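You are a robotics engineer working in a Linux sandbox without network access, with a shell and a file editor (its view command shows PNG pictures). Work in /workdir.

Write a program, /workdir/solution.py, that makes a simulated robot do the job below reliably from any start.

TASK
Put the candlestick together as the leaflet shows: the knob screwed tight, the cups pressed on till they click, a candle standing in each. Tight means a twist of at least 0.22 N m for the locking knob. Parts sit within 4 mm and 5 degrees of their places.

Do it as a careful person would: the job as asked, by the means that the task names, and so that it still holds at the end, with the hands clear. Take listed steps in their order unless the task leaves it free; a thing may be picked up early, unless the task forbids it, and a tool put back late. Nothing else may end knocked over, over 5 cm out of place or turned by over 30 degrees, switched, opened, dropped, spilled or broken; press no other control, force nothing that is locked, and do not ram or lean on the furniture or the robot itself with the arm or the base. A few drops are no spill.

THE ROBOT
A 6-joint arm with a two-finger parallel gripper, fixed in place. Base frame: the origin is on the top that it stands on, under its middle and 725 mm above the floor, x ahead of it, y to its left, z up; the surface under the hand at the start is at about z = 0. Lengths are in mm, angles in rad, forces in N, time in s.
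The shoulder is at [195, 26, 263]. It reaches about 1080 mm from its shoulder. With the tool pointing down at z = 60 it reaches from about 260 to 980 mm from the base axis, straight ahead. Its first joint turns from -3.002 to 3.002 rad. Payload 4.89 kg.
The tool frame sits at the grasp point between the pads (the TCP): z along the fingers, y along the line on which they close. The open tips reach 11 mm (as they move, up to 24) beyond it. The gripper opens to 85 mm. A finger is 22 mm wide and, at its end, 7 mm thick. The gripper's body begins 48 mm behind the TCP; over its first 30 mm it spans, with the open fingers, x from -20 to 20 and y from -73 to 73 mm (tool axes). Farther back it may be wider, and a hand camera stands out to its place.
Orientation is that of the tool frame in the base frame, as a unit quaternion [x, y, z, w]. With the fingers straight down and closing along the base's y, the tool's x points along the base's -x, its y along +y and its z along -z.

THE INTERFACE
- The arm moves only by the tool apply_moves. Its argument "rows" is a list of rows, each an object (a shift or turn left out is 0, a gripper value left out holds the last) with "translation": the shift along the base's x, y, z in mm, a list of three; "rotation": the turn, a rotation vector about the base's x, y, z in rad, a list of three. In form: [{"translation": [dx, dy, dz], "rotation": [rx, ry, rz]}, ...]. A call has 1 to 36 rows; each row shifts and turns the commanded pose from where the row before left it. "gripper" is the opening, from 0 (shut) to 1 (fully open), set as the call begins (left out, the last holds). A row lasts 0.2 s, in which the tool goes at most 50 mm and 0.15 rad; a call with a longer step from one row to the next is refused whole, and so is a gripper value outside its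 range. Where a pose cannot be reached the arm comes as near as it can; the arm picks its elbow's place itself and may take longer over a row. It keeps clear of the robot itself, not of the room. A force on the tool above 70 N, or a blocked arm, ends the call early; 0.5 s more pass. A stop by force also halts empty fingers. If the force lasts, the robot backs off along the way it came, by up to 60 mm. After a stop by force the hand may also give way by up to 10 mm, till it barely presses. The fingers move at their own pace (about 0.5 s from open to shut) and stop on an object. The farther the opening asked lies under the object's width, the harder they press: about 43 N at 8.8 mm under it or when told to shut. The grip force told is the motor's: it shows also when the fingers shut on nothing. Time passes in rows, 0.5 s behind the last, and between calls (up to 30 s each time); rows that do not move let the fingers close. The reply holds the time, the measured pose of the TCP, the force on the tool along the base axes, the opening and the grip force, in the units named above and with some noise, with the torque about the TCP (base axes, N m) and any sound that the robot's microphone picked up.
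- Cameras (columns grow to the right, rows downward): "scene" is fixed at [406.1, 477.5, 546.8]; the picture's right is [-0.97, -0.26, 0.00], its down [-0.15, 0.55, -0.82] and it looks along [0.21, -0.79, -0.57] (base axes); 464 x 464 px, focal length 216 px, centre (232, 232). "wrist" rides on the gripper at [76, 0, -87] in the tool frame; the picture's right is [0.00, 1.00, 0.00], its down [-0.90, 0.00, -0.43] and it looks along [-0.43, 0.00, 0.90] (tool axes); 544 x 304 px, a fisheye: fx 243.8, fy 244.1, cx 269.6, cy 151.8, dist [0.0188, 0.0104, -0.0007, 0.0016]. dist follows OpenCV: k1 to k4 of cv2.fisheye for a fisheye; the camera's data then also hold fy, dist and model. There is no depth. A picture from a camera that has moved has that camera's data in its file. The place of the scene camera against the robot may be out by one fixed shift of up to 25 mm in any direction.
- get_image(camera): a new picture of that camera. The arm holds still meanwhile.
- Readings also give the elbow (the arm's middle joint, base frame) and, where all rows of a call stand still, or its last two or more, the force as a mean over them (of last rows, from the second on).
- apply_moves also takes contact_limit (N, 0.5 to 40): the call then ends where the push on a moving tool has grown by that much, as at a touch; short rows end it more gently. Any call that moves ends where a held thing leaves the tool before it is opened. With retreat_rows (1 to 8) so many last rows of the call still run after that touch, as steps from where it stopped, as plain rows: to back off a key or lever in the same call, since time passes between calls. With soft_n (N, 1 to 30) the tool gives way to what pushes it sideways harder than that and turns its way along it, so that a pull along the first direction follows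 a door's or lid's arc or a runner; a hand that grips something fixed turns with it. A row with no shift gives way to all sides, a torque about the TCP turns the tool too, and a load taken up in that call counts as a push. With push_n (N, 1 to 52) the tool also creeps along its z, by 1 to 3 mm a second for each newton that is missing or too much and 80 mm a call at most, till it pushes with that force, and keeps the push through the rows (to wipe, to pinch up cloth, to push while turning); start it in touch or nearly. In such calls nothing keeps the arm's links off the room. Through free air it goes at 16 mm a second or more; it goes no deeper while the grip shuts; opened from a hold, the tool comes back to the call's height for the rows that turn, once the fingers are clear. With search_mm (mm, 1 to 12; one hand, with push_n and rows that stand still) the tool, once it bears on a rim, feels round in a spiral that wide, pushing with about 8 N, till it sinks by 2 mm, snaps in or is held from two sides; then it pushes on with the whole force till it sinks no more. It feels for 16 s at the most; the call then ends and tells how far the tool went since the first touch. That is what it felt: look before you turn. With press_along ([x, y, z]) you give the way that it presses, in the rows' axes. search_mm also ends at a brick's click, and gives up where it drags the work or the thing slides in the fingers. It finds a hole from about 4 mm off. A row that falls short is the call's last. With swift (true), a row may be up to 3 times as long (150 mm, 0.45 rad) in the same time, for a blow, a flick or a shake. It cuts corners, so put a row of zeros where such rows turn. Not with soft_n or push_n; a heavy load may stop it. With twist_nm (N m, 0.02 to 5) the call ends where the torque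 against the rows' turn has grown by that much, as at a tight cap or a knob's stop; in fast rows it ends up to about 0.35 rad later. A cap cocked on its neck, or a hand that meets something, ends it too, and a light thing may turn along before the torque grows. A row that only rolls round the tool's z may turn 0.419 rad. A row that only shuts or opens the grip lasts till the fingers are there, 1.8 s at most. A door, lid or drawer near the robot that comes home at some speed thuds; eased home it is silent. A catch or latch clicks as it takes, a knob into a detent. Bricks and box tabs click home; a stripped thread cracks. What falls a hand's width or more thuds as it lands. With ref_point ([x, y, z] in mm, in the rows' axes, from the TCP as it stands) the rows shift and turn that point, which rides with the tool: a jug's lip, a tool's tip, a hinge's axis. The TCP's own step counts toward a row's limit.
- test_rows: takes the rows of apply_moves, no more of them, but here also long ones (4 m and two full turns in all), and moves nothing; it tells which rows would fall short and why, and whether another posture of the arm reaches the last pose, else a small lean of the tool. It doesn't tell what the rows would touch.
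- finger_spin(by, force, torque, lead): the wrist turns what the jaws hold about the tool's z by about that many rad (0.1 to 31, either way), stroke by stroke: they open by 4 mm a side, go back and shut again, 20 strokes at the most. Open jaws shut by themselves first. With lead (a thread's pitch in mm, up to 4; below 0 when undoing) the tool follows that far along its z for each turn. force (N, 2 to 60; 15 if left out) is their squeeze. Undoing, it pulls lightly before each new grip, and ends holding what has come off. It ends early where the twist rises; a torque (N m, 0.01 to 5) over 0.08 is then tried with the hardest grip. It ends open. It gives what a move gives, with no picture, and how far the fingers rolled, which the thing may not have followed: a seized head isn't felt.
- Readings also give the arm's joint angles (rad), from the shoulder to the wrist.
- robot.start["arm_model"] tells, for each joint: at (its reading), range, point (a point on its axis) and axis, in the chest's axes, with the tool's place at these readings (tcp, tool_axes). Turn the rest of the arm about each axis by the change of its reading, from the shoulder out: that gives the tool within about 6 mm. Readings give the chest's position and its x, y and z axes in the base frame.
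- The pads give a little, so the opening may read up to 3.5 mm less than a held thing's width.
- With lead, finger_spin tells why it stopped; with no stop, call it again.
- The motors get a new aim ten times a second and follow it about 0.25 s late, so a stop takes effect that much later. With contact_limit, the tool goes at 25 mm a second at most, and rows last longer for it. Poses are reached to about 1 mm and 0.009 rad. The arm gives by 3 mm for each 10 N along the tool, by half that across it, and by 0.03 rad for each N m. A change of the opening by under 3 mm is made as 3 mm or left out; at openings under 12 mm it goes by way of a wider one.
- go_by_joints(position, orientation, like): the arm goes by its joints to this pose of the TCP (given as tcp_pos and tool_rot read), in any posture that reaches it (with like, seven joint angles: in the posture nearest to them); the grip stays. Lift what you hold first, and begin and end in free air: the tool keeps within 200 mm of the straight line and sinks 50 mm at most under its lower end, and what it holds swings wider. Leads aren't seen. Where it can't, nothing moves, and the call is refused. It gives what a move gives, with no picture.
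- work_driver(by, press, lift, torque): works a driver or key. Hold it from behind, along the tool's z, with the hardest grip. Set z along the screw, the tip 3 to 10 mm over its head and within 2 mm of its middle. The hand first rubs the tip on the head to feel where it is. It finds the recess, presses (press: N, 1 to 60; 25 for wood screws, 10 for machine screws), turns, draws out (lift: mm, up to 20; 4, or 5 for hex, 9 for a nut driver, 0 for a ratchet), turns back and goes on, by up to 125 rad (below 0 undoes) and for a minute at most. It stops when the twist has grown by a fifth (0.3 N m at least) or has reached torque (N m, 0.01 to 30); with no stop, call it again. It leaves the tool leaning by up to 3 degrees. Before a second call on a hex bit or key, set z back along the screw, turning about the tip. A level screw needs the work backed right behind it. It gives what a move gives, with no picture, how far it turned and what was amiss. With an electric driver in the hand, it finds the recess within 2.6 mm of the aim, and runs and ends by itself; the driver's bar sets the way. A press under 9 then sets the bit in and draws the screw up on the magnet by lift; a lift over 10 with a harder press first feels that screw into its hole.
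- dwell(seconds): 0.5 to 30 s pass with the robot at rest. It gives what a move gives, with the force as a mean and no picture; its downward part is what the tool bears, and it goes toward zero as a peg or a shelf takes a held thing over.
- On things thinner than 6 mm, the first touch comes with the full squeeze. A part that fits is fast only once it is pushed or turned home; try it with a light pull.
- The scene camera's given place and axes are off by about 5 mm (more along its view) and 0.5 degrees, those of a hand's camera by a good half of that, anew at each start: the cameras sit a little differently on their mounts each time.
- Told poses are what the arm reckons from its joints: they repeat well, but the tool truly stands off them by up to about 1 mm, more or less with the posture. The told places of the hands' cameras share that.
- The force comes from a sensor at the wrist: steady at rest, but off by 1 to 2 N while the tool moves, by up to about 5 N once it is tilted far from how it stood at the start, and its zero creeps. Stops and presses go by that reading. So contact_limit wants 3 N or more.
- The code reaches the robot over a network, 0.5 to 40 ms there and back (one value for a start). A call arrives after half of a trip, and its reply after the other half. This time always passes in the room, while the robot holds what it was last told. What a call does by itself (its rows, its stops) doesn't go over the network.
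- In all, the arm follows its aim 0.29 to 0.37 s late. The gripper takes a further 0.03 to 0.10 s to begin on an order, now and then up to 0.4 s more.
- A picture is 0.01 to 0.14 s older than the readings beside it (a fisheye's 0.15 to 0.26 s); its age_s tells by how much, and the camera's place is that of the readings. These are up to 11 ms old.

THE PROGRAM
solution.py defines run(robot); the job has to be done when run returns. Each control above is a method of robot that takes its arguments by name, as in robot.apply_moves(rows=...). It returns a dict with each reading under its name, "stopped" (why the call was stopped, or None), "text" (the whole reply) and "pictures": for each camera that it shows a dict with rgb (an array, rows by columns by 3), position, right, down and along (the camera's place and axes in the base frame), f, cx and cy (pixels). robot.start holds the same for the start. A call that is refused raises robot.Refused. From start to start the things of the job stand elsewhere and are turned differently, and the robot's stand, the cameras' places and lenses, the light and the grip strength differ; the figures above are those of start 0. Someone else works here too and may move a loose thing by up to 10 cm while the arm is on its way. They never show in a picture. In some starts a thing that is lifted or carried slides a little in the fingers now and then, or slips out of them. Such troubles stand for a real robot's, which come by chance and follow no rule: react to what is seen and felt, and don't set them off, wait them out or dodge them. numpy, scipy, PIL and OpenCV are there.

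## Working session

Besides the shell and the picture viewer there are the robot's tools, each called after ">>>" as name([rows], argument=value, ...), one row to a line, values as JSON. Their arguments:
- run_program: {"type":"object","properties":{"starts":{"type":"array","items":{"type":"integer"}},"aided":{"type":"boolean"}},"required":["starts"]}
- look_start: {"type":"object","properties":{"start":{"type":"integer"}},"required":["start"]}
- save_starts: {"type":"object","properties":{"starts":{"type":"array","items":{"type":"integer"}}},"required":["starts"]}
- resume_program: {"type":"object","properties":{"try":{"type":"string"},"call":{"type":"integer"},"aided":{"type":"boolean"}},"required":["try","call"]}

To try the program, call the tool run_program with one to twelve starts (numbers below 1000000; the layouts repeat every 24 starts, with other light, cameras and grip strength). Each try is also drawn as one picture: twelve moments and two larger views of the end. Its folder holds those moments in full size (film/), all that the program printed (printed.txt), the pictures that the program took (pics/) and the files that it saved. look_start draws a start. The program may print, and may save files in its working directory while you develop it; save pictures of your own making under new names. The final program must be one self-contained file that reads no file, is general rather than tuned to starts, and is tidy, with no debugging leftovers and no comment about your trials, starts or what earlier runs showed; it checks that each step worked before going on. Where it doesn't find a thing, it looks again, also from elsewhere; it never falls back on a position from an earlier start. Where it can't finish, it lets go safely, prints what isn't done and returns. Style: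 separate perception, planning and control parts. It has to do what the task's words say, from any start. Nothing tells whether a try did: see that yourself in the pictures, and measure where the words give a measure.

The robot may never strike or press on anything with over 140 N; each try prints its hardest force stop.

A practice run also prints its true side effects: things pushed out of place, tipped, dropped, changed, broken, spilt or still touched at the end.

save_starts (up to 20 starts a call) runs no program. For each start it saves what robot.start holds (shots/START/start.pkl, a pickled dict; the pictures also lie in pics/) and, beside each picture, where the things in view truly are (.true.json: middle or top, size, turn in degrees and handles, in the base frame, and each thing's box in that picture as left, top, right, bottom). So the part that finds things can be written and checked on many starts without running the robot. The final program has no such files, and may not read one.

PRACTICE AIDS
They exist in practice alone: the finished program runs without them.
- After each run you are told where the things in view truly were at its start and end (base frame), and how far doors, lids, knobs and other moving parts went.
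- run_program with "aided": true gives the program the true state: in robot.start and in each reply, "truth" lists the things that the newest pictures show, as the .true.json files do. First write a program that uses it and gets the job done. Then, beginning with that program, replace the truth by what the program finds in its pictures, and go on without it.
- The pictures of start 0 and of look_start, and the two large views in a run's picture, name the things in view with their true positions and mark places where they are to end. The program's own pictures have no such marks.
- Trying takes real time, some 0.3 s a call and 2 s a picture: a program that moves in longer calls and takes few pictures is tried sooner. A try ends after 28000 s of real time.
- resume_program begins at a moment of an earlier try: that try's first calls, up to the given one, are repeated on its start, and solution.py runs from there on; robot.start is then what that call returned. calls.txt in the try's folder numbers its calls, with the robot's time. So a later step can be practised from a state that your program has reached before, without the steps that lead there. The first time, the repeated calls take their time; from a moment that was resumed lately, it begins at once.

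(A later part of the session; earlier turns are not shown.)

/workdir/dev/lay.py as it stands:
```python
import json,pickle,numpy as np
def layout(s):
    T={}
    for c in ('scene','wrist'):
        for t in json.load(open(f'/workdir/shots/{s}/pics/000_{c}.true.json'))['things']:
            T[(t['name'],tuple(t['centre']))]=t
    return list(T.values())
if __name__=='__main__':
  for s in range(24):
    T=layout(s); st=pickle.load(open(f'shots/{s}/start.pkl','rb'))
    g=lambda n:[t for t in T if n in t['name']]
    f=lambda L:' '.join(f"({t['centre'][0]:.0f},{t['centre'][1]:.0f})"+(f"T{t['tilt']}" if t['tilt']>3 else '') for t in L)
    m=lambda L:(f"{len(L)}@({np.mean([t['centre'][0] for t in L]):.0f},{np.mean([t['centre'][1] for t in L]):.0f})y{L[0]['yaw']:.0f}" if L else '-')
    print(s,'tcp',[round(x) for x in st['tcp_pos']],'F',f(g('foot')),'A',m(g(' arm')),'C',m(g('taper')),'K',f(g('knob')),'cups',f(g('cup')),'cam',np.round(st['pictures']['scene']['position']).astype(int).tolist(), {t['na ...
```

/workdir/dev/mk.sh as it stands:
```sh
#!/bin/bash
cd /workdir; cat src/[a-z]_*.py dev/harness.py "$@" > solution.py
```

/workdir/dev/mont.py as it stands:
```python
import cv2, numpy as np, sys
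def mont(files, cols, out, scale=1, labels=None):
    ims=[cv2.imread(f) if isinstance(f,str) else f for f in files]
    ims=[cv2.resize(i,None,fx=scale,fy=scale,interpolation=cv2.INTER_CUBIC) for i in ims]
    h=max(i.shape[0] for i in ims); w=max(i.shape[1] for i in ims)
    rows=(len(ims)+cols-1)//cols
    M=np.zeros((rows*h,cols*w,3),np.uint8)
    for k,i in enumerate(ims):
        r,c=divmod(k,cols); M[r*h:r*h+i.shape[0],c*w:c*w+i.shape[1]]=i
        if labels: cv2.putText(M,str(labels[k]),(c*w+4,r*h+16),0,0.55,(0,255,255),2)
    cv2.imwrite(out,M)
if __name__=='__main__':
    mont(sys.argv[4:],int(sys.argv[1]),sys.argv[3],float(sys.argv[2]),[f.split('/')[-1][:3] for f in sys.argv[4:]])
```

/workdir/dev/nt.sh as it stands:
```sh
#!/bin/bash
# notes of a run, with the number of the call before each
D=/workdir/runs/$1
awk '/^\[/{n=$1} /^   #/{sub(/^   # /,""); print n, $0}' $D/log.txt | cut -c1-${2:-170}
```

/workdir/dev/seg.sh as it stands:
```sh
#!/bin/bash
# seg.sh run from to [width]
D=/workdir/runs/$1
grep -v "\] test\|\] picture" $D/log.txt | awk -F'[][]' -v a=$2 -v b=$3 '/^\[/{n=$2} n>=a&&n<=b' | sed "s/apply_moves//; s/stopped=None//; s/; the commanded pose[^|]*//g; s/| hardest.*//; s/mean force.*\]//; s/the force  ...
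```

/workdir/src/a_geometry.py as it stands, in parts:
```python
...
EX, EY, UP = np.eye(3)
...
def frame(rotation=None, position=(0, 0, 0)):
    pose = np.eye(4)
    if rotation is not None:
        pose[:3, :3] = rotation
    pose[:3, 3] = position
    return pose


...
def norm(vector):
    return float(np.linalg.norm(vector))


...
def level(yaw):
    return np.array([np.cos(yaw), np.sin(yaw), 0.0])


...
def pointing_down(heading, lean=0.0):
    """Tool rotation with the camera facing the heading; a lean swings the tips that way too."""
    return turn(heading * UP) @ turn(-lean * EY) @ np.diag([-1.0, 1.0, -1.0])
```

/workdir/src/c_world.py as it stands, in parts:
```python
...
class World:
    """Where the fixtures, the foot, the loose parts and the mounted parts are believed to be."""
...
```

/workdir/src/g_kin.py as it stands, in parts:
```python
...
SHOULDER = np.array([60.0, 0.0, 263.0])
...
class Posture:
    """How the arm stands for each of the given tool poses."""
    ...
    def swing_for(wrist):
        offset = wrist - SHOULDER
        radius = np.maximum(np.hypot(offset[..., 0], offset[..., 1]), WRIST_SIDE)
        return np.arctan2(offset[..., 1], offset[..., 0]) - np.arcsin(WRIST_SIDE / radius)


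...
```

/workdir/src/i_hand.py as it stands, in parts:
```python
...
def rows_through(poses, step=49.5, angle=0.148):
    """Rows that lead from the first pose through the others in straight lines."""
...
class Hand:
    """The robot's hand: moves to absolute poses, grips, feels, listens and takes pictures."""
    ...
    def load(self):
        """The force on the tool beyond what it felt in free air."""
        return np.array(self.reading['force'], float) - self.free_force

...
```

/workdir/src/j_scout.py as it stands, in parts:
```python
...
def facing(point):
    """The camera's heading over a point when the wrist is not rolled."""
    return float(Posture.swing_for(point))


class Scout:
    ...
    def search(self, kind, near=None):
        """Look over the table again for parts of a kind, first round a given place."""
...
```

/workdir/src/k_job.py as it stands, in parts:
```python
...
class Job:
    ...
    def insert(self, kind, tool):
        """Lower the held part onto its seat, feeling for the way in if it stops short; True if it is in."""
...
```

```bash
cd /workdir; dev/seg.sh 014_start4 200 262 260; grep -n "test" runs/014_start4/log.txt | awk -F'[][]' '$2>200' | cut -c1-330 | awk 'NR<14 || NR%15==0' | head -24
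```

```text
[200] t=385.1  11 {gripper: 0.16} p=[301.8, -480.4, 178.8] q2=0.265 F=[-0.6, 0.3, -0.1] M=[-0.05, -0.09, 0.03] w=14.0 g=0.1  
[203] t=389.2  17 {gripper: 0.16} p=[280.6, -355.3, 187.0] q2=-0.058 F=[0.2, 0.1, -0.3] M=[-0.01, -0.02, 0.08] w=14.0 g=0.1  
[206] t=393.6  18 {gripper: 0.16} p=[287.6, -485.3, 139.2] q2=0.349 F=[-0.6, 0.2, 0.2] M=[-0.01, -0.08, 0.05] w=14.0 g=0.1  
   # holder 0.90 [0.5 0.1 -0.0]
   # holder 0.90 [1.7 2.3 -0.3]
   # examined cup 0.74 [304.7 -480.7 19.0] 93.06
[209] t=400.8  5 {gripper: 0.67} p=[278.2, -480.7, 98.3] q2=0.4 F=[0.1, -0.2, 0.3] M=[0.01, 0.0, 0.08] w=57.2 g=0.1  
   # pick cup (0 9 110 None 39.00) 417 0.77 [-0.1 0.2 0.4] [304.7 -480.7 19.0]
[211] t=402.0  2 {gripper: 0.67} p=[284.9, -488.9, 84.6] q2=0.457 F=[-11.5, -10.7, 42.6] M=[2.72, -0.28, 0.59] w=59.5 g=6.1  
   # SETBACK a move fell short (None)
[212] t=403.0  2 {} p=[285.0, -483.1, 87.3] q2=0.442 F=[-5.7, -2.2, 27.7] M=[1.7, -0.15, 0.47] w=60.1 g=7.4  
[213] t=404.0  2 {} p=[284.4, -482.6, 89.6] q2=0.431 F=[-4.0, -1.6, 12.8] M=[0.8, -0.16, 0.26] w=58.5 g=3.3  
[214] t=405.0  2 {} p=[284.2, -482.6, 90.5] q2=0.428 F=[-2.5, -1.7, 4.8] M=[0.36, -0.07, 0.19] w=57.7 g=0.6  
[215] t=406.0  2 {gripper: 0.64} p=[284.4, -482.2, 91.0] q2=0.426 F=[-2.1, 2.0, 5.2] M=[0.3, -0.1, 0.16] w=55.6 g=2.3  
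[216] t=406.8  1 {contact_limit: 15} p=[284.5, -482.2, 91.0] q2=0.426 F=[-2.0, 1.6, 5.4] M=[0.35, -0.09, 0.17] w=55.6 g=2.5  
[217] t=409.4  10 {contact_limit: 15} p=[270.4, -481.9, 136.2] q2=0.314 F=[-0.4, -0.3, -0.2] M=[0.03, -0.05, 0.02] w=54.3 g=0.2  
[219] t=411.4  3 {gripper: 0.67} p=[277.6, -480.0, 99.1] q2=0.398 F=[-0.2, 0.0, 0.5] M=[0.01, -0.01, 0.07] w=57.7 g=0.1  
   # pick cup (0 9 110 None 39.00) 417 0.71 [-0.0 -0.1 0.3] [304.7 -480.5 19.4]
[221] t=412.6  2 {gripper: 0.67} p=[285.2, -487.6, 84.0] q2=0.456 F=[-11.7, -9.8, 41.5] M=[2.57, -0.45, 0.59] w=60.1 g=6.6  
   # SETBACK a move fell short (None)
[222] t=413.6  2 {} p=[284.7, -483.4, 86.8] q2=0.442 F=[-7.5, -1.5, 26.1] M=[1.45, -0.31, 0.54] w=60.1 g=6.5  
[223] t=414.6  2 {} p=[284.3, -482.2, 88.8] q2=0.431 F=[-6.8, 1.1, 12.6] M=[0.7, -0.27, 0.44] w=59.3 g=4.6  
[224] t=415.6  2 {} p=[283.8, -482.1, 89.9] q2=0.426 F=[-2.4, 0.9, 5.5] M=[0.32, -0.12, 0.21] w=58.5 g=2.3  
[225] t=416.6  2 {gripper: 0.64} p=[284.4, -481.4, 90.3] q2=0.426 F=[-2.9, 2.7, 6.1] M=[0.27, -0.13, 0.23] w=56.7 g=3.3  
[226] t=417.4  1 {contact_limit: 15} p=[284.4, -481.5, 90.4] q2=0.426 F=[-2.8, 2.5, 6.4] M=[0.28, -0.12, 0.21] w=56.7 g=2.5  
[227] t=420.0  10 {contact_limit: 15} p=[269.9, -482.0, 135.5] q2=0.312 F=[0.0, 0.1, -0.5] M=[-0.01, -0.03, 0.05] w=55.6 g=0.0  
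[229] t=427.5  30 {gripper: 0.67} p=[278.2, -479.4, 99.7] q2=0.396 F=[-0.2, -0.3, 0.3] M=[0.02, -0.01, 0.05] w=58.5 g=0.1  
   # pick cup (0 9 -110 None 39.00) 423 0.64 [0.1 0.1 0.0] [304.6 -480.5 19.7]
[231] t=429.3  2 {gripper: 0.67} p=[287.9, -479.6, 64.3] q2=0.487 F=[-0.9, -0.7, -0.2] M=[0.05, -0.07, 0.13] w=57.2 g=0.1  
[232] t=431.3  6 {contact_limit: 7} p=[298.7, -480.7, 32.3] q2=0.576 F=[-0.4, -0.3, 0.5] M=[0.04, -0.07, 0.06] w=57.2 g=0.0  
   # at grip [0.3 -0.5 0.3]
[233] t=432.7  3 {gripper: 0.31} p=[298.8, -480.8, 32.4] q2=0.576 F=[-0.3, -0.1, 0.3] M=[0.0, -0.05, 0.06] w=39.3 g=25.3  
[234] t=434.1  4 {} p=[287.5, -480.1, 78.7] q2=0.45 F=[0.3, 0.1, -0.6] M=[-0.02, 0.04, 0.03] w=39.3 g=24.8  
   # no way 0 True
   # no way 1 True
   # no way 2 True
   # no way 3 True
   # no way 4 True
   # no way 5 True
[242] t=439.7  23 {} p=[41.2, -462.8, 82.6] q2=0.358 F=[-0.7, 0.4, -0.1] M=[-0.03, -0.12, 0.03] w=39.3 g=25.1  
   # held cup 0.70 [0.3 -0.0 0.0] [0.1 1.5 -0.2]
[244] t=441.3  4 {} p=[41.9, -461.9, 41.0] q2=0.463 F=[-0.5, -0.1, -0.3] M=[0.04, -0.08, 0.07] w=39.3 g=24.2  
[245] t=443.4  7 {contact_limit: 4} p=[40.8, -461.8, 31.7] q2=0.489 F=[-0.2, 0.1, 0.9] M=[-0.01, -0.03, 0.05] w=39.3 g=25.0 stopped=stopped in row 7: TOUCH
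   # put down cup 107.00 [-0.5 0.4 -0.7]
[246] t=444.6  2 {gripper: 0.67} p=[40.8, -461.8, 31.7] q2=0.489 F=[-0.6, 0.2, 0.4] M=[0.0, -0.09, 0.05] w=57.7 g=0.0  
[247] t=445.4  4 {} p=[41.0, -461.4, 41.3] q2=0.461 F=[-0.8, 0.2, -0.6] M=[-0.04, -0.1, 0.04] w=57.7 g=0.1  out of reach, approached as far as the arm can: row 1 (row 1: the arm would meet the robots body; short by 8.0 mm and 0.0 rad)
   # SETBACK a move fell short (None)
[248] t=446.4  2 {gripper: 0.64} p=[41.0, -461.4, 41.3] q2=0.461 F=[-0.5, 0.0, -0.6] M=[-0.01, -0.07, 0.05] w=54.9 g=0.2  
[249] t=447.2  1 {contact_limit: 15} p=[41.0, -461.4, 41.3] q2=0.461 F=[-0.7, -0.3, -0.5] M=[0.03, -0.09, 0.04] w=54.9 g=0.1  
[250] t=448.1  10 {contact_limit: 15} p=[41.0, -461.4, 41.3] q2=0.461 F=[-0.7, -0.1, -0.6] M=[0.01, -0.09, 0.04] w=54.9 g=0.2  out of reach, approached as far as the arm can: row 1 (row 1: the arm would meet the robots body; short by 5.0 mm and 0.0 rad)
   # no way 0 True
   # no way 1 True
   # no way 2 True
   # no way 3 True
   # no way 4 True
   # no way 5 True
   # no way 6 True
   # no way 7 True
   # no way 8 True
   # no way 9 True
   # no way 10 True
   # no way 11 True
   # no way 12 True
   # no way 13 True
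   # no way 14 True
   # no way 15 True
   # no way 16 True
   # no way 17 True
   # no way 18 True
   # no way 19 True
   # no way 20 True
   # no way 21 True
   # no way 22 True
   # no way 23 True
   # no way 24 True
   # no way 25 True
   # no way 26 True
   # no way 27 True
   # no way 28 True
   # no way 29 True
   # no way 30 True
   # no way 31 True
   # no way 32 True
   # no way 33 True
   # no way 34 True
   # no way 35 True
   # no way 36 True
   # no way 37 True
   # no way 38 True
   # no way 39 True
   # SETBACK there is no free way for the arm
260:[202] test every row is in reach
263:[205] test every row is in reach
269:[208] test every row is in reach
281:[218] test every row is in reach
293:[228] test every row is in reach
302:[235] test would fall short: row 8, 9 (row 8: the arm would meet the robot's body; short by 8.0 mm and 0.0 rad; no clear posture reaches the last pose from here; it does with the tool turned by [-0.07, 0.244, -0.017] rad about the base axes)
304:[236] test would fall short: row 8, 9 (row 8: the arm would meet the robot's body; short by 11.0 mm and 0.0 rad; no clear posture reaches the last pose from here; it does with the tool turned by [0.262, 0.0, 0.017] rad about the base axes)
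306:[237] test would fall short: row 10, 11 (row 10: the arm would meet the robot's body; short by 4.0 mm and 0.0 rad; no clear posture reaches the last pose from here; it does with the tool turned by [-0.122, 0.227, -0.017] rad about the base axes)
308:[238] test would fall short: row 8, 9 (row 8: the arm would meet the robot's body; short by 11.0 mm and 0.0 rad; no clear posture reaches the last pose from here; it does with the tool turned by [0.227, 0.122, 0.017] rad about the base axes)
310:[239] test would fall short: row 11, 12 (row 11: the arm would meet the robot's body; short by 5.0 mm and 0.0 rad; no clear posture reaches the last pose from here; it does with the tool turned by [0.122, 0.227, 0.017] rad about the base axes)
312:[240] test would fall short: row 16 (row 16: the arm would meet the robot's body; short by 38.0 mm and 0.0 rad; another posture of the arm reaches the last pose)
314:[241] test every row is in reach
327:[251] test would fall short: row 1, 2, 3, 4, 5, 6, 7, 8 (row 1: the arm would meet the robot's body; short by 118.0 mm and 0.0 rad; another posture of the arm reaches the last pose)
331:[253] test would fall short: row 1, 2, 3, 4, 5 (row 1: the arm would meet the robot's body; short by 118.0 mm and 0.0 rad; another posture of the arm reaches the last pose)
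361:[268] test would fall short: row 1, 2, 3, 4, 5, 6, 7, 8, 9, 10 (row 1: the arm would meet the robot's body; short by 118.0 mm and 0.0 rad; no clear posture reaches the last pose from here; it does with the tool turned by [-0.052, 0.524, 0.0] rad about the base axes)
391:[283] test would fall short: row 1, 2 (row 1: the arm would meet the robot's body; short by 118.0 mm and 0.0 rad; another posture of the arm reaches the last pose)
425:[301] test would fall short: row 1, 2, 3 (row 1: the arm would meet the robot's body; short by 118.0 mm and 0.0 rad; another posture of the arm reaches the last pose)
455:[316] test would fall short: row 1, 2, 3, 4, 5, 6, 7, 8, 9 (row 1: the arm would meet the robot's body; short by 118.0 mm and 0.0 rad; another posture of the arm reaches the last pose)
485:[331] test would fall short: row 1 (row 1: the arm would meet the robot's body; short by 118.0 mm and 0.0 rad; another posture of the arm reaches the last pose)
519:[349] test would fall short: row 1, 2, 3, 4, 5, 6, 7, 8, 9, 10, 11, 12, 13 (row 1: the arm would meet the robot's body; short by 118.0 mm and 0.0 rad; another posture of the arm reaches the last pose)
549:[364] test would fall short: row 1, 2, 3, 4, 5, 6, 7, 8, 9, 10, 11, 12, 13 (row 1: the arm would meet the robot's body; short by 118.0 mm and 0.0 rad; no clear posture reaches the last pose from here; it does with the tool turned by [-0.244, 0.471, 0.0] rad about the base axes)
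583:[382] test would fall short: row 1, 2, 3, 4, 5 (row 1: the arm would meet the robot's body; short by 118.0 mm and 0.0 rad; another posture of the arm reaches the last pose)
613:[397] test would fall short: row 1, 2, 3, 4, 5, 6, 7, 8, 9, 10 (row 1: the arm would meet the robot's body; short by 118.0 mm and 0.0 rad; no clear posture reaches the last pose from here; it does with the tool turned by [-0.052, 0.524, 0.0] rad about the base axes)
643:[412] test would fall short: row 1, 2 (row 1: the arm would meet the robot's body; short by 118.0 mm and 0.0 rad; another posture of the arm reaches the last pose)
```

```bash
cd /workdir; cat dev/lib.py | head -70; cat dev/vw.py; ls runs/014_start4 | head -80 | tr '\n' ' '; dev/nt.sh 014_start4 | grep -v "no way" | sed -n 1,12p | cut -c1-330
```

```text
import sys,pickle,time,glob,json,os
for _f in sorted(glob.glob('/workdir/src/[a-z]_*.py')): exec(compile(open(_f).read(),_f,'exec'))
def note(*a): pass
sys.path.insert(0,'/workdir/dev')
from mont import mont
from lay import layout
np.set_printoptions(precision=2,suppress=True,linewidth=200)
def load(run):
    D=sorted(glob.glob(f'/workdir/runs/{run}'))[-1]; O={'fisheye':Optics(),None:Optics()}; V={}
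    st=pickle.load(open(D+'/start.pkl','rb'))
    V['s']=View(st['pictures']['scene'],O[None]); V['w']=View(st['pictures']['wrist'],O['fisheye'],st['grip_width'])
    for f in sorted(glob.glob(D+'/v*.pkl')):
        p=pickle.load(open(f,'rb')); m=p.get('model') if p.get('model')=='fisheye' else None
        V[int(os.path.basename(f)[1:-4])]=View(p,O[m],p['width'] if m else None)
    return V,D
def draw(v,items,others=(),h=60,size=440,c=None):
    c=v.project(carry(items[0][1],items[0][0].middle)) if c is None else c
    x0,y0=int(c[0])-h,int(c[1])-h; sc=size/(2*h)
    im=cv2.warpAffine(v.rgb[...,::-1].copy(),np.array([[sc,0,-x0*sc],[0,sc,-y0*sc]]),(size,size),flags=cv2.INTER_CUBIC)
    for shape,pose in items:
        e=Edges(v,shape,pose,others)
        for u,o in zip((e.pixels-[x0,y0])*sc,e.outline): cv2.circle(im,(int(u[0]*16),int(u[1]*16)),18,(0,255,0) if o else (255,0,255),-1,cv2.LINE_AA,4)
    return im[::-1,::-1].copy()
def d6(a,b):
    d=inverse(a)@b; return np.r_[d[:3,3],np.degrees(turn_vector(d[:3,:3]))]
def calibrated(run):
    import re
    V,D=load(run); ks=[k for k in V if not isinstance(k,str)]
    start=V['w'].tool[:3,3]; V['w'].optics.learn_cast([V[k] for k in ks[:2]],start)
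    m=re.search(r'# foot \[(.*?)\]',open(D+'/log.txt').read()); g=[float(x) for x in m.group(1).split()]
    fit=calibrate_on_foot([V[k] for k in ks[2:5]],upright(g[0],g[1]))
    return V,D,fit.pose
import sys,pickle,glob,cv2,numpy as np
sys.path.insert(0,'/workdir/dev')
from mont import mont
# usage: vw.py run cols scale x0 y0 x1 y1 n...
run=glob.glob(f'/workdir/runs/{sys.argv[1]}*')[0]; cols,sc=int(sys.argv[2]),float(sys.argv[3]); x0,y0,x1,y1=map(int,sys.argv[4:8])
mont([np.ascontiguousarray(pickle.load(open(f'{run}/v{int(n):03d}.pkl','rb'))['rgb'][y0:y1,x0:x1,::-1][::-1,::-1]) for n in sys.argv[8:]],cols,'/workdir/view/a.png',sc,sys.argv[8:])
calls.txt film film.png log.txt pics printed.txt solution.py start.pkl v002.pkl v004.pkl v007.pkl v010.pkl v013.pkl v016.pkl v019.pkl v022.pkl v025.pkl v032.pkl v037.pkl v040.pkl v047.pkl v052.pkl v055.pkl v062.pkl v067.pkl v070.pkl v077.pkl v082.pkl v085.pkl v092.pkl v137.pkl v144.pkl v152.pkl v159.pkl v170.pkl v173.pkl v176.pkl v179.pkl v186.pkl v189.pkl v201.pkl v204.pkl v207.pkl v210.pkl v220.pkl v230.pkl v243.pkl [4] leaflet ([570.4 -361.8] 1.13)
[13] foot [290.0 -300.0 0.0] 0.94 [290.3 -300.5 -0.2] [-0.3 0.6 -1.9]
[22] spot arm ((0.43 (361.00 -55.00 39.00) True) (0.43 (335.00 -136.00 40.00) True) (0.42 (348.00 -96.00 40.00) True) (0.39 (374.00 -16.00 39.00) True) (0.10 (292.00 -32.
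[22] spot candle ((0.51 (353.00 -458.00 54.00) True) (0.45 (353.00 -508.00 54.00) True) (0.41 (353.00 -558.00 54.00) True) (0.33 (353.00 -608.00 54.00) True) (0.13 (425.0
[22] spot knob ((0.71 (129.00 -450.00 20.00) True))
[22] spot cup ((0.51 (198.00 -726.00 18.00) True) (0.47 (87.00 -361.00 17.00) True) (0.41 (427.00 -666.00 17.00) False) (0.26 (310.00 -479.00 18.00) False))
[25] pick arm (45 20 0 0 10.00) 18 0.81 [0.5 0.0 0.6] [360.7 -55.5 39.4]
[27] at grip [-0.2 0.2 -0.2]
[32] held arm 0.93 [-1.0 -0.1 0.6] [-0.0 0.3 0.1]
[32] carrier 3 0.89 [0.1 0.2 0.1] [-0.0 0.0 -0.1]
[34] insert arm -0.34 [-0.0 -0.2]
[37] confirm arm 3 0.81 [-3.7 -0.1 2.1] 2.31
```

```bash
cd /workdir; python3 - <<'E'
import pickle,numpy as np
for n in (210,243):
    v=pickle.load(open(f'runs/014_start4/v{n}.pkl','rb'))
    print(v['tcp'],v['rot'])
    if n==210:
        for t in v['truth']: print({k:t[k] for k in t if k in('name','middle','top','size','turn')})
E
sed -n '/^\[24[27]\]/p' runs/014_start4/calls.txt | cut -c1-300; grep -n "^24[2-7]\b" runs/014_start4/calls.txt | cut -c1-300
```

```text
[278.2, -480.7, 98.3] [0.002, 0.989, -0.002, 0.147]
{'name': 'candlestick foot', 'size': [144.0, 144.0, 115.0]}
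{'name': 'candlestick arm', 'size': [109.0, 10.0, 56.0]}
{'name': 'taper candle', 'size': [20.0, 20.0, 96.0]}
{'name': 'candlestick arm', 'size': [109.0, 10.0, 56.0]}
{'name': 'taper candle', 'size': [20.0, 20.0, 96.0]}
{'name': 'candlestick arm', 'size': [109.0, 10.0, 56.0]}
{'name': 'taper candle', 'size': [20.0, 20.0, 96.0]}
{'name': 'candlestick arm', 'size': [109.0, 10.0, 56.0]}
{'name': 'taper candle', 'size': [20.0, 20.0, 96.0]}
{'name': 'candle cup', 'size': [40.0, 40.0, 35.0]}
{'name': 'candle cup', 'size': [40.0, 40.0, 35.0]}
{'name': 'candle cup', 'size': [40.0, 40.0, 35.0]}
{'name': 'candle cup', 'size': [40.0, 40.0, 35.0]}
{'name': 'locking knob', 'size': [46.0, 46.0, 39.0]}
{'name': 'candle holder', 'size': [200.0, 60.0, 28.0]}
{'name': 'cup holder', 'size': [220.0, 54.0, 23.0]}
[41.2, -462.8, 82.6] [0.498, 0.867, 0.013, -0.025]
242:242 439.7 s apply_moves
243:243 439.8 s get_image
244:244 441.3 s apply_moves
245:245 443.4 s apply_moves
246:246 444.6 s apply_moves
247:247 445.4 s apply_moves
```

```bash
cd /workdir; python3 dev/vw.py 014_start4 2 1.3 0 0 544 304 204 210 230 243; python3 - <<'E'
import pickle,numpy as np
v=pickle.load(open(f'runs/014_start4/v210.pkl','rb'))
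for t in v['truth']: print({k:t[k] for k in t if k not in('box','size','handles')})
E
```

```text
{'name': 'candlestick foot', 'centre': [291.0, -308.0, 57.0], 'yaw': -176.0, 'tilt': 0, 'foot_top_z': [0.0, 115.0]}
{'name': 'candlestick arm', 'centre': [286.0, -243.0, 86.0], 'yaw': 93.0, 'tilt': 0, 'foot_top_z': [58.0, 114.0]}
{'name': 'taper candle', 'centre': [353.0, -458.0, 54.0], 'yaw': -90.0, 'tilt': 0, 'foot_top_z': [6.0, 102.0]}
{'name': 'candlestick arm', 'centre': [294.0, -372.0, 86.0], 'yaw': -86.0, 'tilt': 0, 'foot_top_z': [58.0, 114.0]}
{'name': 'taper candle', 'centre': [353.0, -508.0, 54.0], 'yaw': -90.0, 'tilt': 0, 'foot_top_z': [6.0, 102.0]}
{'name': 'candlestick arm', 'centre': [226.0, -314.0, 86.0], 'yaw': -174.0, 'tilt': 0, 'foot_top_z': [58.0, 114.0]}
{'name': 'taper candle', 'centre': [353.0, -558.0, 54.0], 'yaw': -90.0, 'tilt': 0, 'foot_top_z': [6.0, 102.0]}
{'name': 'candlestick arm', 'centre': [355.0, -302.0, 86.0], 'yaw': 6.0, 'tilt': 0, 'foot_top_z': [58.0, 113.0]}
{'name': 'taper candle', 'centre': [353.0, -608.0, 54.0], 'yaw': -90.0, 'tilt': 0, 'foot_top_z': [6.0, 102.0]}
{'name': 'candle cup', 'centre': [305.0, -480.0, 20.0], 'yaw': -90.0, 'tilt': 92, 'foot_top_z': [-5.0, 44.0]}
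{'name': 'candle cup', 'centre': [182.0, -318.0, 120.0], 'yaw': -10.0, 'tilt': 0, 'foot_top_z': [103.0, 138.0]}
{'name': 'candle cup', 'centre': [399.0, -297.0, 120.0], 'yaw': -44.0, 'tilt': 0, 'foot_top_z': [102.0, 138.0]}
{'name': 'candle cup', 'centre': [297.0, -417.0, 120.0], 'yaw': 67.0, 'tilt': 0, 'foot_top_z': [103.0, 138.0]}
{'name': 'locking knob', 'centre': [291.0, -308.0, 122.0], 'yaw': -175.0, 'tilt': 0, 'foot_top_z': [102.0, 141.0]}
{'name': 'candle holder', 'centre': [353.0, -533.0, 14.0], 'yaw': -90.0, 'tilt': 0, 'foot_top_z': [0.0, 28.0]}
{'name': 'cup holder', 'centre': [237.0, -592.0, 12.0], 'yaw': -88.0, 'tilt': 0, 'foot_top_z': [0.0, 23.0]}
```

View /workdir/view/a.png

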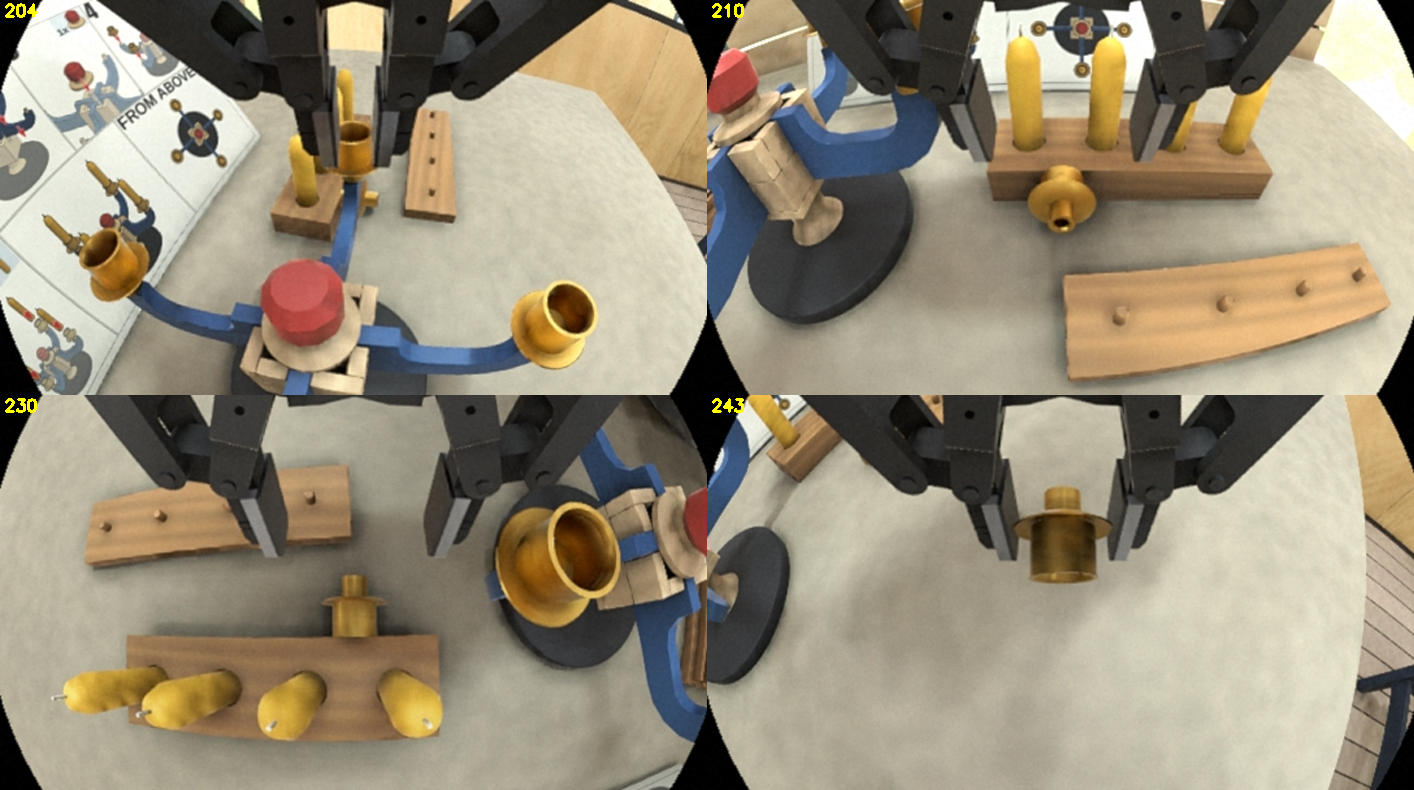

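```bash
cd /workdir; cat > dev/x2.py <<'E'
def run(robot):
    hand=Hand(robot,World())
    for lean,head in ((0,0),(0.5,0),(-0.5,0),(0.5,1.57),(-0.5,1.57)):
      for r in (300,400,500,650,800):
        out=[]
        for z in (40,130,250,380):
            poses=[]
            for a in np.arange(-1.2,-2.6,-0.04):
                p=SHOULDER*[1,1,0]+r*level(a)+z*UP
                poses.append(frame(pointing_down(facing(p)+head,lean),p))
            poses=poses[:35]
            t=robot.test_rows(rows=rows_through([hand.pose,*poses],1000,3))['text']
            m=re.search(r'row (\d+): ([^;]*);',t)
            if m:
                P=Posture(poses[int(m.group(1))-1]); out.append(f"z{z}: n{m.group(1)} sw{float(P.swing):.2f} rear{float(P.rearing):.0f} ok{int(P.reachable)} {m.group(2)[-10:]}")
            else: out.append(f'z{z}: free')
        print(lean,head,r,' | '.join(out))
E
dev/mk.sh dev/x2.py
```

```text
(no output)
```

>>> run_program(starts=[4])

```text
start 4: the program ran to its end; ended at 3 s after 100 calls; force stops 0; side effects: none; picture: runs/016_start4/film.png
truly, at the start (base frame, mm): candlestick foot middle [290.0, -300.0, 57.0], turned -165.0 degrees; candlestick arm middle [374.0, -16.0, 40.0], turned -18.0 degrees; taper candle middle [353.0, -458.0, 54.0], turned -90.0 degrees; candlestick arm middle [361.0, -55.0, 40.0], turned -18.0 degrees; taper candle middle [353.0, -508.0, 54.0], turned -90.0 degrees; candlestick arm middle [348.0, -95.0, 40.0], turned -18.0 degrees; taper candle middle [353.0, -558.0, 54.0], turned -90.0 degrees; candlestick arm middle [335.0, -135.0, 40.0], turned -18.0 degrees; taper candle middle [353.0, -608.0, 54.0], turned -90.0 degrees; candle cup middle [305.0, -480.0, 20.0], turned -90.0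 degrees; candle cup middle [426.0, -664.0, 18.0], turned 67.0 degrees; candle cup middle [87.0, -360.0, 18.0], turned -96.0 degrees; candle cup middle [197.0, -726.0, 18.0], turned 78.0 degrees; locking knob middle [129.0, -449.0, 20.0], turned 153.0 degrees; arm holder middle [354.0, -75.0, 11.0], turned -108.0 degrees; leaflet middle [567.0, -375.0, 133.0], turned -90.0 degrees
truly, at the end (base frame, mm): candlestick foot middle [290.0, -300.0, 57.0], turned -165.0 degrees; candlestick arm middle [374.0, -16.0, 40.0], turned -18.0 degrees; taper candle middle [353.0, -458.0, 54.0], turned -90.0 degrees; candlestick arm middle [361.0, -55.0, 40.0], turned -18.0 degrees; taper candle middle [353.0, -508.0, 54.0], turned -90.0 degrees; candlestick arm middle [348.0, -95.0, 40.0], turned -18.0 degrees; taper candle middle [353.0, -558.0, 54.0], turned -90.0 degrees; candlestick arm middle [335.0, -135.0, 40.0], turned -18.0 degrees; taper candle middle [353.0, -608.0, 54.0], turned -90.0 degrees; candle cup middle [305.0, -480.0, 20.0], turned -90.0 degrees; candle cup middle [426.0, -664.0, 18.0], turned 67.0 degrees; candle cup middle [87.0, -360.0, 18.0], turned -96.0 degrees; candle cup middle [197.0, -726.0, 18.0], turned 78.0 degrees; locking knob middle [129.0, -449.0, 20.0], turned 153.0 degrees; arm holder middle [354.0, -75.0, 11.0], turned -108.0 degrees; leaflet middle [567.0, -375.0, 133.0], turned -90.0 degrees
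sw-1.90 rear94 ok1 bot's body
-0.5 0 400 z40: n11 sw-1.94 rear-203 ok1 bot's body | z130: n11 sw-1.94 rear-129 ok1 bot's body | z250: n13 sw-2.02 rear-54 ok1 bot's body | z380: n13 sw-2.02 rear-16 ok1 bot's body
-0.5 0 500 z40: n15 sw-2.03 rear-258 ok1 bot's body | z130: n13 sw-1.95 rear-204 ok1 bot's body | z250: n12 sw-1.91 rear-148 ok1 bot's body | z380: n13 sw-1.95 rear-119 ok1 bot's body
-0.5 0 650 z40: n32 sw-2.65 rear-339 ok1 bot's body | z130: n20 sw-2.17 rear-309 ok1 bot's body | z250: n17 sw-2.05 rear-279 ok1 bot's body | z380: n17 sw-2.05 rear-276 ok1 bot's body
-0.5 0 800 z40: n33 sw-2.65 rear-425 ok0 bot's body | z130: n1 sw-1.37 rear-420 ok0  shoulder) | z250: n1 sw-1.37 rear-407 ok0  shoulder) | z380: n1 sw-1.37 rear-386 ok0  shoulder)
0.5 1.57 300 z40: n1 sw-2.12 rear-130 ok1 bot's body | z130: n3 sw-2.20 rear105 ok1 bot's body | z250: n2 sw-2.16 rear233 ok0 bot's body | z380: n1 sw-2.12 rear256 ok0 bot's body
0.5 1.57 400 z40: n2 sw-1.90 rear-171 ok1 bot's body | z130: n2 sw-1.90 rear-38 ok1 bot's body | z250: n1 sw-1.86 rear83 ok1 bot's body | z380: n2 sw-1.90 rear134 ok1 bot's body
0.5 1.57 500 z40: n7 sw-1.96 rear-217 ok1 bot's body | z130: n7 sw-1.96 rear-128 ok1 bot's body | z250: n9 sw-2.04 rear-34 ok1 bot's body | z380: n9 sw-2.04 rear19 ok1 bot's body
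0.5 1.57 650 z40: n14 sw-2.11 rear-287 ok1 bot's body | z130: n11 sw-1.99 rear-234 ok1 bot's body | z250: n10 sw-1.95 rear-174 ok1 bot's body | z380: n9 sw-1.91 rear-136 ok1 bot's body
0.5 1.57 800 z40: n29 sw-2.64 rear-360 ok1 bot's body | z130: n29 sw-2.64 rear-330 ok1 bot's body | z250: n16 sw-2.12 rear-298 ok1 bot's body | z380: n15 sw-2.08 rear-286 ok1 bot's body
-0.5 1.57 300 z40: n16 sw-1.89 rear-163 ok1 bot's body | z130: n16 sw-1.89 rear-25 ok1 bot's body | z250: n16 sw-1.89 rear97 ok1 bot's body | z380: n16 sw-1.89 rear145 ok1 bot's body
-0.5 1.57 400 z40: n18 sw-1.94 rear-202 ok1 bot's body | z130: n20 sw-2.02 rear-103 ok1 bot's body | z250: n20 sw-2.02 rear-2 ok1 bot's body | z380: n19 sw-1.98 rear51 ok1 bot's body
-0.5 1.57 500 z40: n20 sw-2.00 rear-244 ok1 bot's body | z130: n18 sw-1.92 rear-171 ok1 bot's body | z250: n21 sw-2.04 rear-92 ok1 bot's body | z380: n21 sw-2.04 rear-43 ok1 bot's body
-0.5 1.57 650 z40: n25 sw-2.19 rear-309 ok1 bot's body | z130: n21 sw-2.03 rear-264 ok1 bot's body | z250: n20 sw-1.99 rear-212 ok1 bot's body | z380: n19 sw-1.95 rear-181 ok1 bot's body
-0.5 1.57 800 z40: free | z130: free | z250: n30 sw-2.38 rear-330 ok1 bot's body | z380: free
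```

```bash
cd /workdir; sed 's/ ok1 bot.s body//g; s/rear[-0-9]*//g' runs/016_start4/printed.txt | head -16; python3 - <<'E'
import sys; sys.path.insert(0,'dev')
from lib import *
import collections
sw=[]
for L in range(24):
    try: lay=layout(L)
    except Exception as e: print(L,e); continue
    if L==0: print(type(lay), lay if not isinstance(lay,dict) else list(lay)[:10])
    break
E
cat dev/lay.py dev/t12.py
```

```text
0 0 300 z40: n8 sw-1.94  | z130: n9 sw-1.98  | z250: n9 sw-1.98  ok0 bot's body | z380: n9 sw-1.98  ok0 bot's body
0 0 400 z40: n11 sw-1.94  | z130: n10 sw-1.90  | z250: n10 sw-1.90  | z380: n9 sw-1.86 
0 0 500 z40: n13 sw-1.95  | z130: n13 sw-1.95  | z250: n15 sw-2.03  | z380: n15 sw-2.03 
0 0 650 z40: n18 sw-2.09  | z130: n16 sw-2.01  | z250: n14 sw-1.93  | z380: n14 sw-1.93 
0 0 800 z40: n33 sw-2.65  | z130: n33 sw-2.65  | z250: n20 sw-2.13  | z380: n20 sw-2.13 
0.5 0 300 z40: n1 sw-1.66  ok0 bot's body | z130: n1 sw-1.66  ok0 bot's body | z250: n21 sw-2.46  ok0 bot's body | z380: n21 sw-2.46  ok0 bot's body
0.5 0 400 z40: n9 sw-1.86  | z130: n11 sw-1.94  | z250: n12 sw-1.98  | z380: n11 sw-1.94  ok0 bot's body
0.5 0 500 z40: n14 sw-1.99  | z130: n13 sw-1.95  | z250: n12 sw-1.91  | z380: n11 sw-1.87 
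0.5 0 650 z40: n19 sw-2.13  | z130: n15 sw-1.97  | z250: n14 sw-1.93  | z380: n16 sw-2.01 
0.5 0 800 z40: n33 sw-2.65  | z130: n20 sw-2.13  | z250: n17 sw-2.01  | z380: n16 sw-1.97 
-0.5 0 300 z40: n8 sw-1.94  | z130: n8 sw-1.94  | z250: n7 sw-1.90  | z380: n7 sw-1.90 
-0.5 0 400 z40: n11 sw-1.94  | z130: n11 sw-1.94  | z250: n13 sw-2.02  | z380: n13 sw-2.02 
-0.5 0 500 z40: n15 sw-2.03  | z130: n13 sw-1.95  | z250: n12 sw-1.91  | z380: n13 sw-1.95 
-0.5 0 650 z40: n32 sw-2.65  | z130: n20 sw-2.17  | z250: n17 sw-2.05  | z380: n17 sw-2.05 
-0.5 0 800 z40: n33 sw-2.65  ok0 bot's body | z130: n1 sw-1.37  ok0  shoulder) | z250: n1 sw-1.37  ok0  shoulder) | z380: n1 sw-1.37  ok0  shoulder)
0.5 1.57 300 z40: n1 sw-2.12  | z130: n3 sw-2.20  | z250: n2 sw-2.16  ok0 bot's body | z380: n1 sw-2.12  ok0 bot's body
<class 'list'> [{'name': 'candlestick foot', 'centre': [384.0, -146.0, 57.0], 'size': [144.0, 144.0, 115.0], 'yaw': 83.0, 'tilt': 0, 'foot_top_z': [0.0, 115.0], 'box': [384, 109, 459, 187]}, {'name': 'candlestick arm', 'centre': [282.0, 136.0, 40.0], 'size': [109.0, 10.0, 56.0], 'yaw': 55.0, 'tilt': 0, 'foot_top_z': [12.0, 68.0], 'box': [505, 92, 536, 130]}, {'name': 'taper candle', 'centre': [624.0, -105.0, 54.0], 'size': [20.0, 20.0, 96.0], 'yaw': -22.0, 'tilt': 0, 'foot_top_z': [6.0, 102.0]}, {'name': 'candlestick arm', 'centre': [316.0, 112.0, 40.0], 'size': [109.0, 10.0, 56.0], 'yaw': 55.0, 'tilt': 0, 'foot_top_z': [12.0, 68.0], 'box': [496, 106, 527, 143]}, {'name': 'taper candle', 'centre': [670.0, -124.0, 54.0], 'size': [20.0, 20.0, 96.0], 'yaw': -22.0, 'tilt': 0, 'foot_top_z': [6.0, 102.0]}, {'name': 'candlestick arm', 'centre': [351.0, 88.0, 40.0], 'size': [109.0, 10.0, 56.0], 'yaw': 55.0, 'tilt': 0, 'foot_top_z': [12.0, 68.0], 'box': [486, 119, 517, 156]}, {'name':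 'taper candle', 'centre': [717.0, -143.0, 54.0], 'size': [20.0, 20.0, 96.0], 'yaw': -22.0, 'tilt': 0, 'foot_top_z': [6.0, 102.0]}, {'name': 'candlestick arm', 'centre': [385.0, 63.0, 40.0], 'size': [109.0, 10.0, 56.0], 'yaw': 55.0, 'tilt': 0, 'foot_top_z': [12.0, 68.0], 'box': [476, 133, 506, 171]}, {'name': 'taper candle', 'centre': [763.0, -162.0, 54.0], 'size': [20.0, 20.0, 96.0], 'yaw': -22.0, 'tilt': 0, 'foot_top_z': [6.0, 102.0], 'box': [369, 272, 376, 280]}, {'name': 'candle cup', 'centre': [618.0, -3.0, 18.0], 'size': [40.0, 40.0, 35.0], 'yaw': 161.0, 'tilt': 0, 'foot_top_z': [0.0, 35.0], 'box': [430, 221, 445, 239]}, {'name': 'candle cup', 'centre': [562.0, -307.0, 18.0], 'size': [40.0, 40.0, 35.0], 'yaw': -136.0, 'tilt': 0, 'foot_top_z': [0.0, 35.0], 'box': [324, 214, 343, 233]}, {'name': 'candle cup', 'centre': [786.0, -326.0, 18.0], 'size': [40.0, 40.0, 35.0], 'yaw': -59.0, 'tilt': 0, 'foot_top_z': [0.0, 35.0], 'box': [306, 275, 321, 289]}, {'name': 'candle cup', 'centre': [614.0, -366.0, 18.0], 'size': [40.0, 40.0, 35.0], 'yaw': 138.0, 'tilt': 0, 'foot_top_z': [0.0, 35.0], 'box': [296, 232, 314, 250]}, {'name': 'locking knob', 'centre': [473.0, -273.0, 20.0], 'size': [46.0, 46.0, 39.0], 'yaw': 139.0, 'tilt': 0, 'foot_top_z': [0.0, 39.0], 'box': [342, 175, 364, 199]}]
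import json,pickle,numpy as np
def layout(s):
    T={}
    for c in ('scene','wrist'):
        for t in json.load(open(f'/workdir/shots/{s}/pics/000_{c}.true.json'))['things']:
            T[(t['name'],tuple(t['centre']))]=t
    return list(T.values())
if __name__=='__main__':
  for s in range(24):
    T=layout(s); st=pickle.load(open(f'shots/{s}/start.pkl','rb'))
    g=lambda n:[t for t in T if n in t['name']]
    f=lambda L:' '.join(f"({t['centre'][0]:.0f},{t['centre'][1]:.0f})"+(f"T{t['tilt']}" if t['tilt']>3 else '') for t in L)
    m=lambda L:(f"{len(L)}@({np.mean([t['centre'][0] for t in L]):.0f},{np.mean([t['centre'][1] for t in L]):.0f})y{L[0]['yaw']:.0f}" if L else '-')
    print(s,'tcp',[round(x) for x in st['tcp_pos']],'F',f(g('foot')),'A',m(g(' arm')),'C',m(g('taper')),'K',f(g('knob')),'cups',f(g('cup')),'cam',np.round(st['pictures']['scene']['position']).astype(int).tolist(), {t['name'] for t in T}-{'candlestick foot','candlestick arm','taper candle','candle cup','locking knob'} or '')
from lib import *
KN={'candlestick arm':ARMS,'taper candle':CANDLES,'locking knob':KNOBS,'candle cup':CUPS}
class FakeChart:
    X,Y=Chart.X,Chart.Y
    def layer(s,*a): return np.ones(s.X.shape,np.float32)
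def world_of(s):
    T=layout(s); w=World(); w.chart=FakeChart()
    R=glob.glob(f'/workdir/runs/01[12]_start{s}')
    if R: T=pickle.load(open(R[0]+'/truth.pkl','rb'))
    for t in T:
        n=t['name']; c=t['centre']; y=deg(t['yaw'])
        if n in KN:
            k=KN[n]
            if t['tilt']<3: w.loose.append(Part(k,resting(k.shape,c,y*bool(k.shape.period),0,t['foot_top_z'][0])))
            else: w.loose.append(Part(k,pickle.load(open(f'/tmp/any_{os.path.basename(R[0])}_{t["tilt"]}.pkl','rb'))))
        elif 'foot' in n: w.foot=upright(*c[:2],0,y)
        elif n=='leaflet': L=upright(*c[:2],0,y+np.pi/2); w.fixtures.update({LEAFLET:L,WALL:L})
        elif n=='arm holder': w.holders[ARM_RACK]=upright(*c[:2],0,y+np.pi/2)
        elif n=='cup holder': w.holders[CUP_RACK]=upright(*c[:2],0,y)
        elif n=='candle holder': w.holders[CANDLE_RACK]=upright(*c[:2],0,y)
    w.widen_airspace(np.array([np.array(t['centre'][:2])+200*level(a)[:2] for t in T for a in np.arange(0,6.2,.5)]))
    return w
if __name__=='__main__':
  for s in map(int,sys.argv[1:]):
    w=world_of(s); here=frame(pointing_down(0),(450,-200,300)); out=[]; RR=[]; t0=time.time()
    for k in KINDS:
        out.append(k.name+':')
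        for p in [p for p in w.loose if p.kind is k]:
            P=plan_picks(w,p,here)
            if not P: out.append(f'NONE{p.middle.round()}T{np.degrees(tilt_of(p.pose)):.0f}'); continue
            n=next((n for n,b in enumerate(P[:40]) if (r:=plan_route(here,backed(b.tool,STANDOFF),hand_balls(round(b.grip.width+SPARE)),w.solids()))),-1)
            b=P[n]; w.loose.remove(p); M=plan_mounts(w,k,inverse(b.grip.pose),b.grip.width,b.tool)
            if r: RR.append(Posture(np.array(r)).rearing.max())
            o=f'{b.cost:.0f}'+(f'{b.grip.family[1:3]}' if b.grip.family[2] else '')+('R' if b.grip.family[3]==180 else '')+(f'#{n}' if n else '')
            if tilt_of(p.pose)>.1: o+=f'T{np.degrees(tilt_of(p.pose)):.0f}lean{180-np.degrees(tilt_of(b.tool)):.0f}'
            if not M:
                M=plan_put_downs(w,k,inverse(b.grip.pose),b.grip.width,b.tool,free_places(w),tilt_of(p.pose)); o+=f'->down{np.degrees(tilt_of(M[0].tool@inverse(b.grip.pose))):.0f}'
            balls=np.vstack([hand_balls(round(b.grip.width)),part_balls(k.shape,inverse(b.grip.pose))])
            n=next((n for n,m in enumerate(M[:40]) if (r:=plan_route(backed(b.tool,40,b.lift),backed(m.tool,0,k.hover),balls,w.solids()))),-1)
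            if r: RR.append(Posture(np.array(r)).rearing.max())
            o+=f'@{n}' if n else ''; M=M[n:]
            out.append(o); here=backed(M[0].tool,STANDOFF)
            i=M[0].index if M[0].index is not None else w.free_seats(k)[0]
            w.mounted[k,i]=inverse(w.foot)@w.seat(k,i)
        for i in w.free_seats(k): w.mounted[k,i]=inverse(w.foot)@w.seat(k,i)
    print(s,' '.join(out),f'{time.time()-t0:.0f}s rear',np.sort(RR)[-3:].round())
```

```bash
cd /workdir; python3 - <<'E'
import sys; sys.path.insert(0,'dev')
from lib import *
for L in range(24):
    T=[t for t in layout(L) if any(k in t['name'] for k in('foot',' arm','taper','knob','candle cup'))]
    s=[(float(Posture.swing_for(np.array(t['centre']))),norm((np.array(t['centre'])-SHOULDER)[:2]),t['name'][-4:]) for t in T]
    print(L,len(T),'min %.2f r%.0f %s'%min(s),' max %.2f r%.0f %s'%max(s), ' rmin %.0f rmax %.0f'%(min(x[1] for x in s),max(x[1] for x in s)))
E
```

```text
0 14 min -0.86 r495 knob  max 0.01 r260  arm  rmin 260 rmax 796
1 14 min -1.94 r250 ndle  max -0.98 r393  cup  rmin 178 rmax 954
2 14 min -1.63 r441  cup  max -0.43 r690  arm  rmin 360 rmax 812
3 14 min -1.60 r685  cup  max -0.75 r295  arm  rmin 295 rmax 790
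4 14 min -1.88 r361  cup  max -0.49 r314  arm  rmin 303 rmax 758
5 14 min -1.74 r571  cup  max -0.54 r270 knob  rmin 270 rmax 831
6 14 min -1.31 r227  cup  max 0.32 r794  arm  rmin 227 rmax 794
7 14 min -1.88 r349  cup  max -0.73 r314  arm  rmin 314 rmax 824
8 14 min -1.80 r270  cup  max -0.51 r851  arm  rmin 270 rmax 851
9 14 min -1.83 r304  cup  max -0.39 r467 foot  rmin 211 rmax 885
10 14 min -1.06 r302 foot  max 0.46 r312 knob  rmin 302 rmax 755
11 14 min -1.46 r452  cup  max -0.44 r404 knob  rmin 294 rmax 789
12 14 min -2.06 r243  cup  max -1.05 r404  cup  rmin 186 rmax 886
13 14 min -0.84 r400  cup  max 0.28 r295  arm  rmin 269 rmax 797
14 14 min -1.68 r434 foot  max -0.87 r325  arm  rmin 325 rmax 841
15 14 min -1.83 r347 ndle  max -0.55 r854  arm  rmin 269 rmax 854
16 14 min -1.74 r267 knob  max -0.37 r353  arm  rmin 267 rmax 741
17 14 min -1.91 r459 knob  max -0.89 r306  arm  rmin 302 rmax 796
18 14 min -1.65 r409 ndle  max -0.64 r841  arm  rmin 377 rmax 841
19 14 min -1.88 r286  cup  max -0.34 r815  arm  rmin 236 rmax 815
20 14 min -1.75 r290  cup  max -0.41 r838  arm  rmin 290 rmax 838
21 14 min -1.81 r306  cup  max -0.54 r281  arm  rmin 245 rmax 842
22 14 min -1.87 r268  cup  max -0.45 r570 foot  rmin 267 rmax 894
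23 14 min -1.59 r737  cup  max -0.67 r392  arm  rmin 385 rmax 931
```

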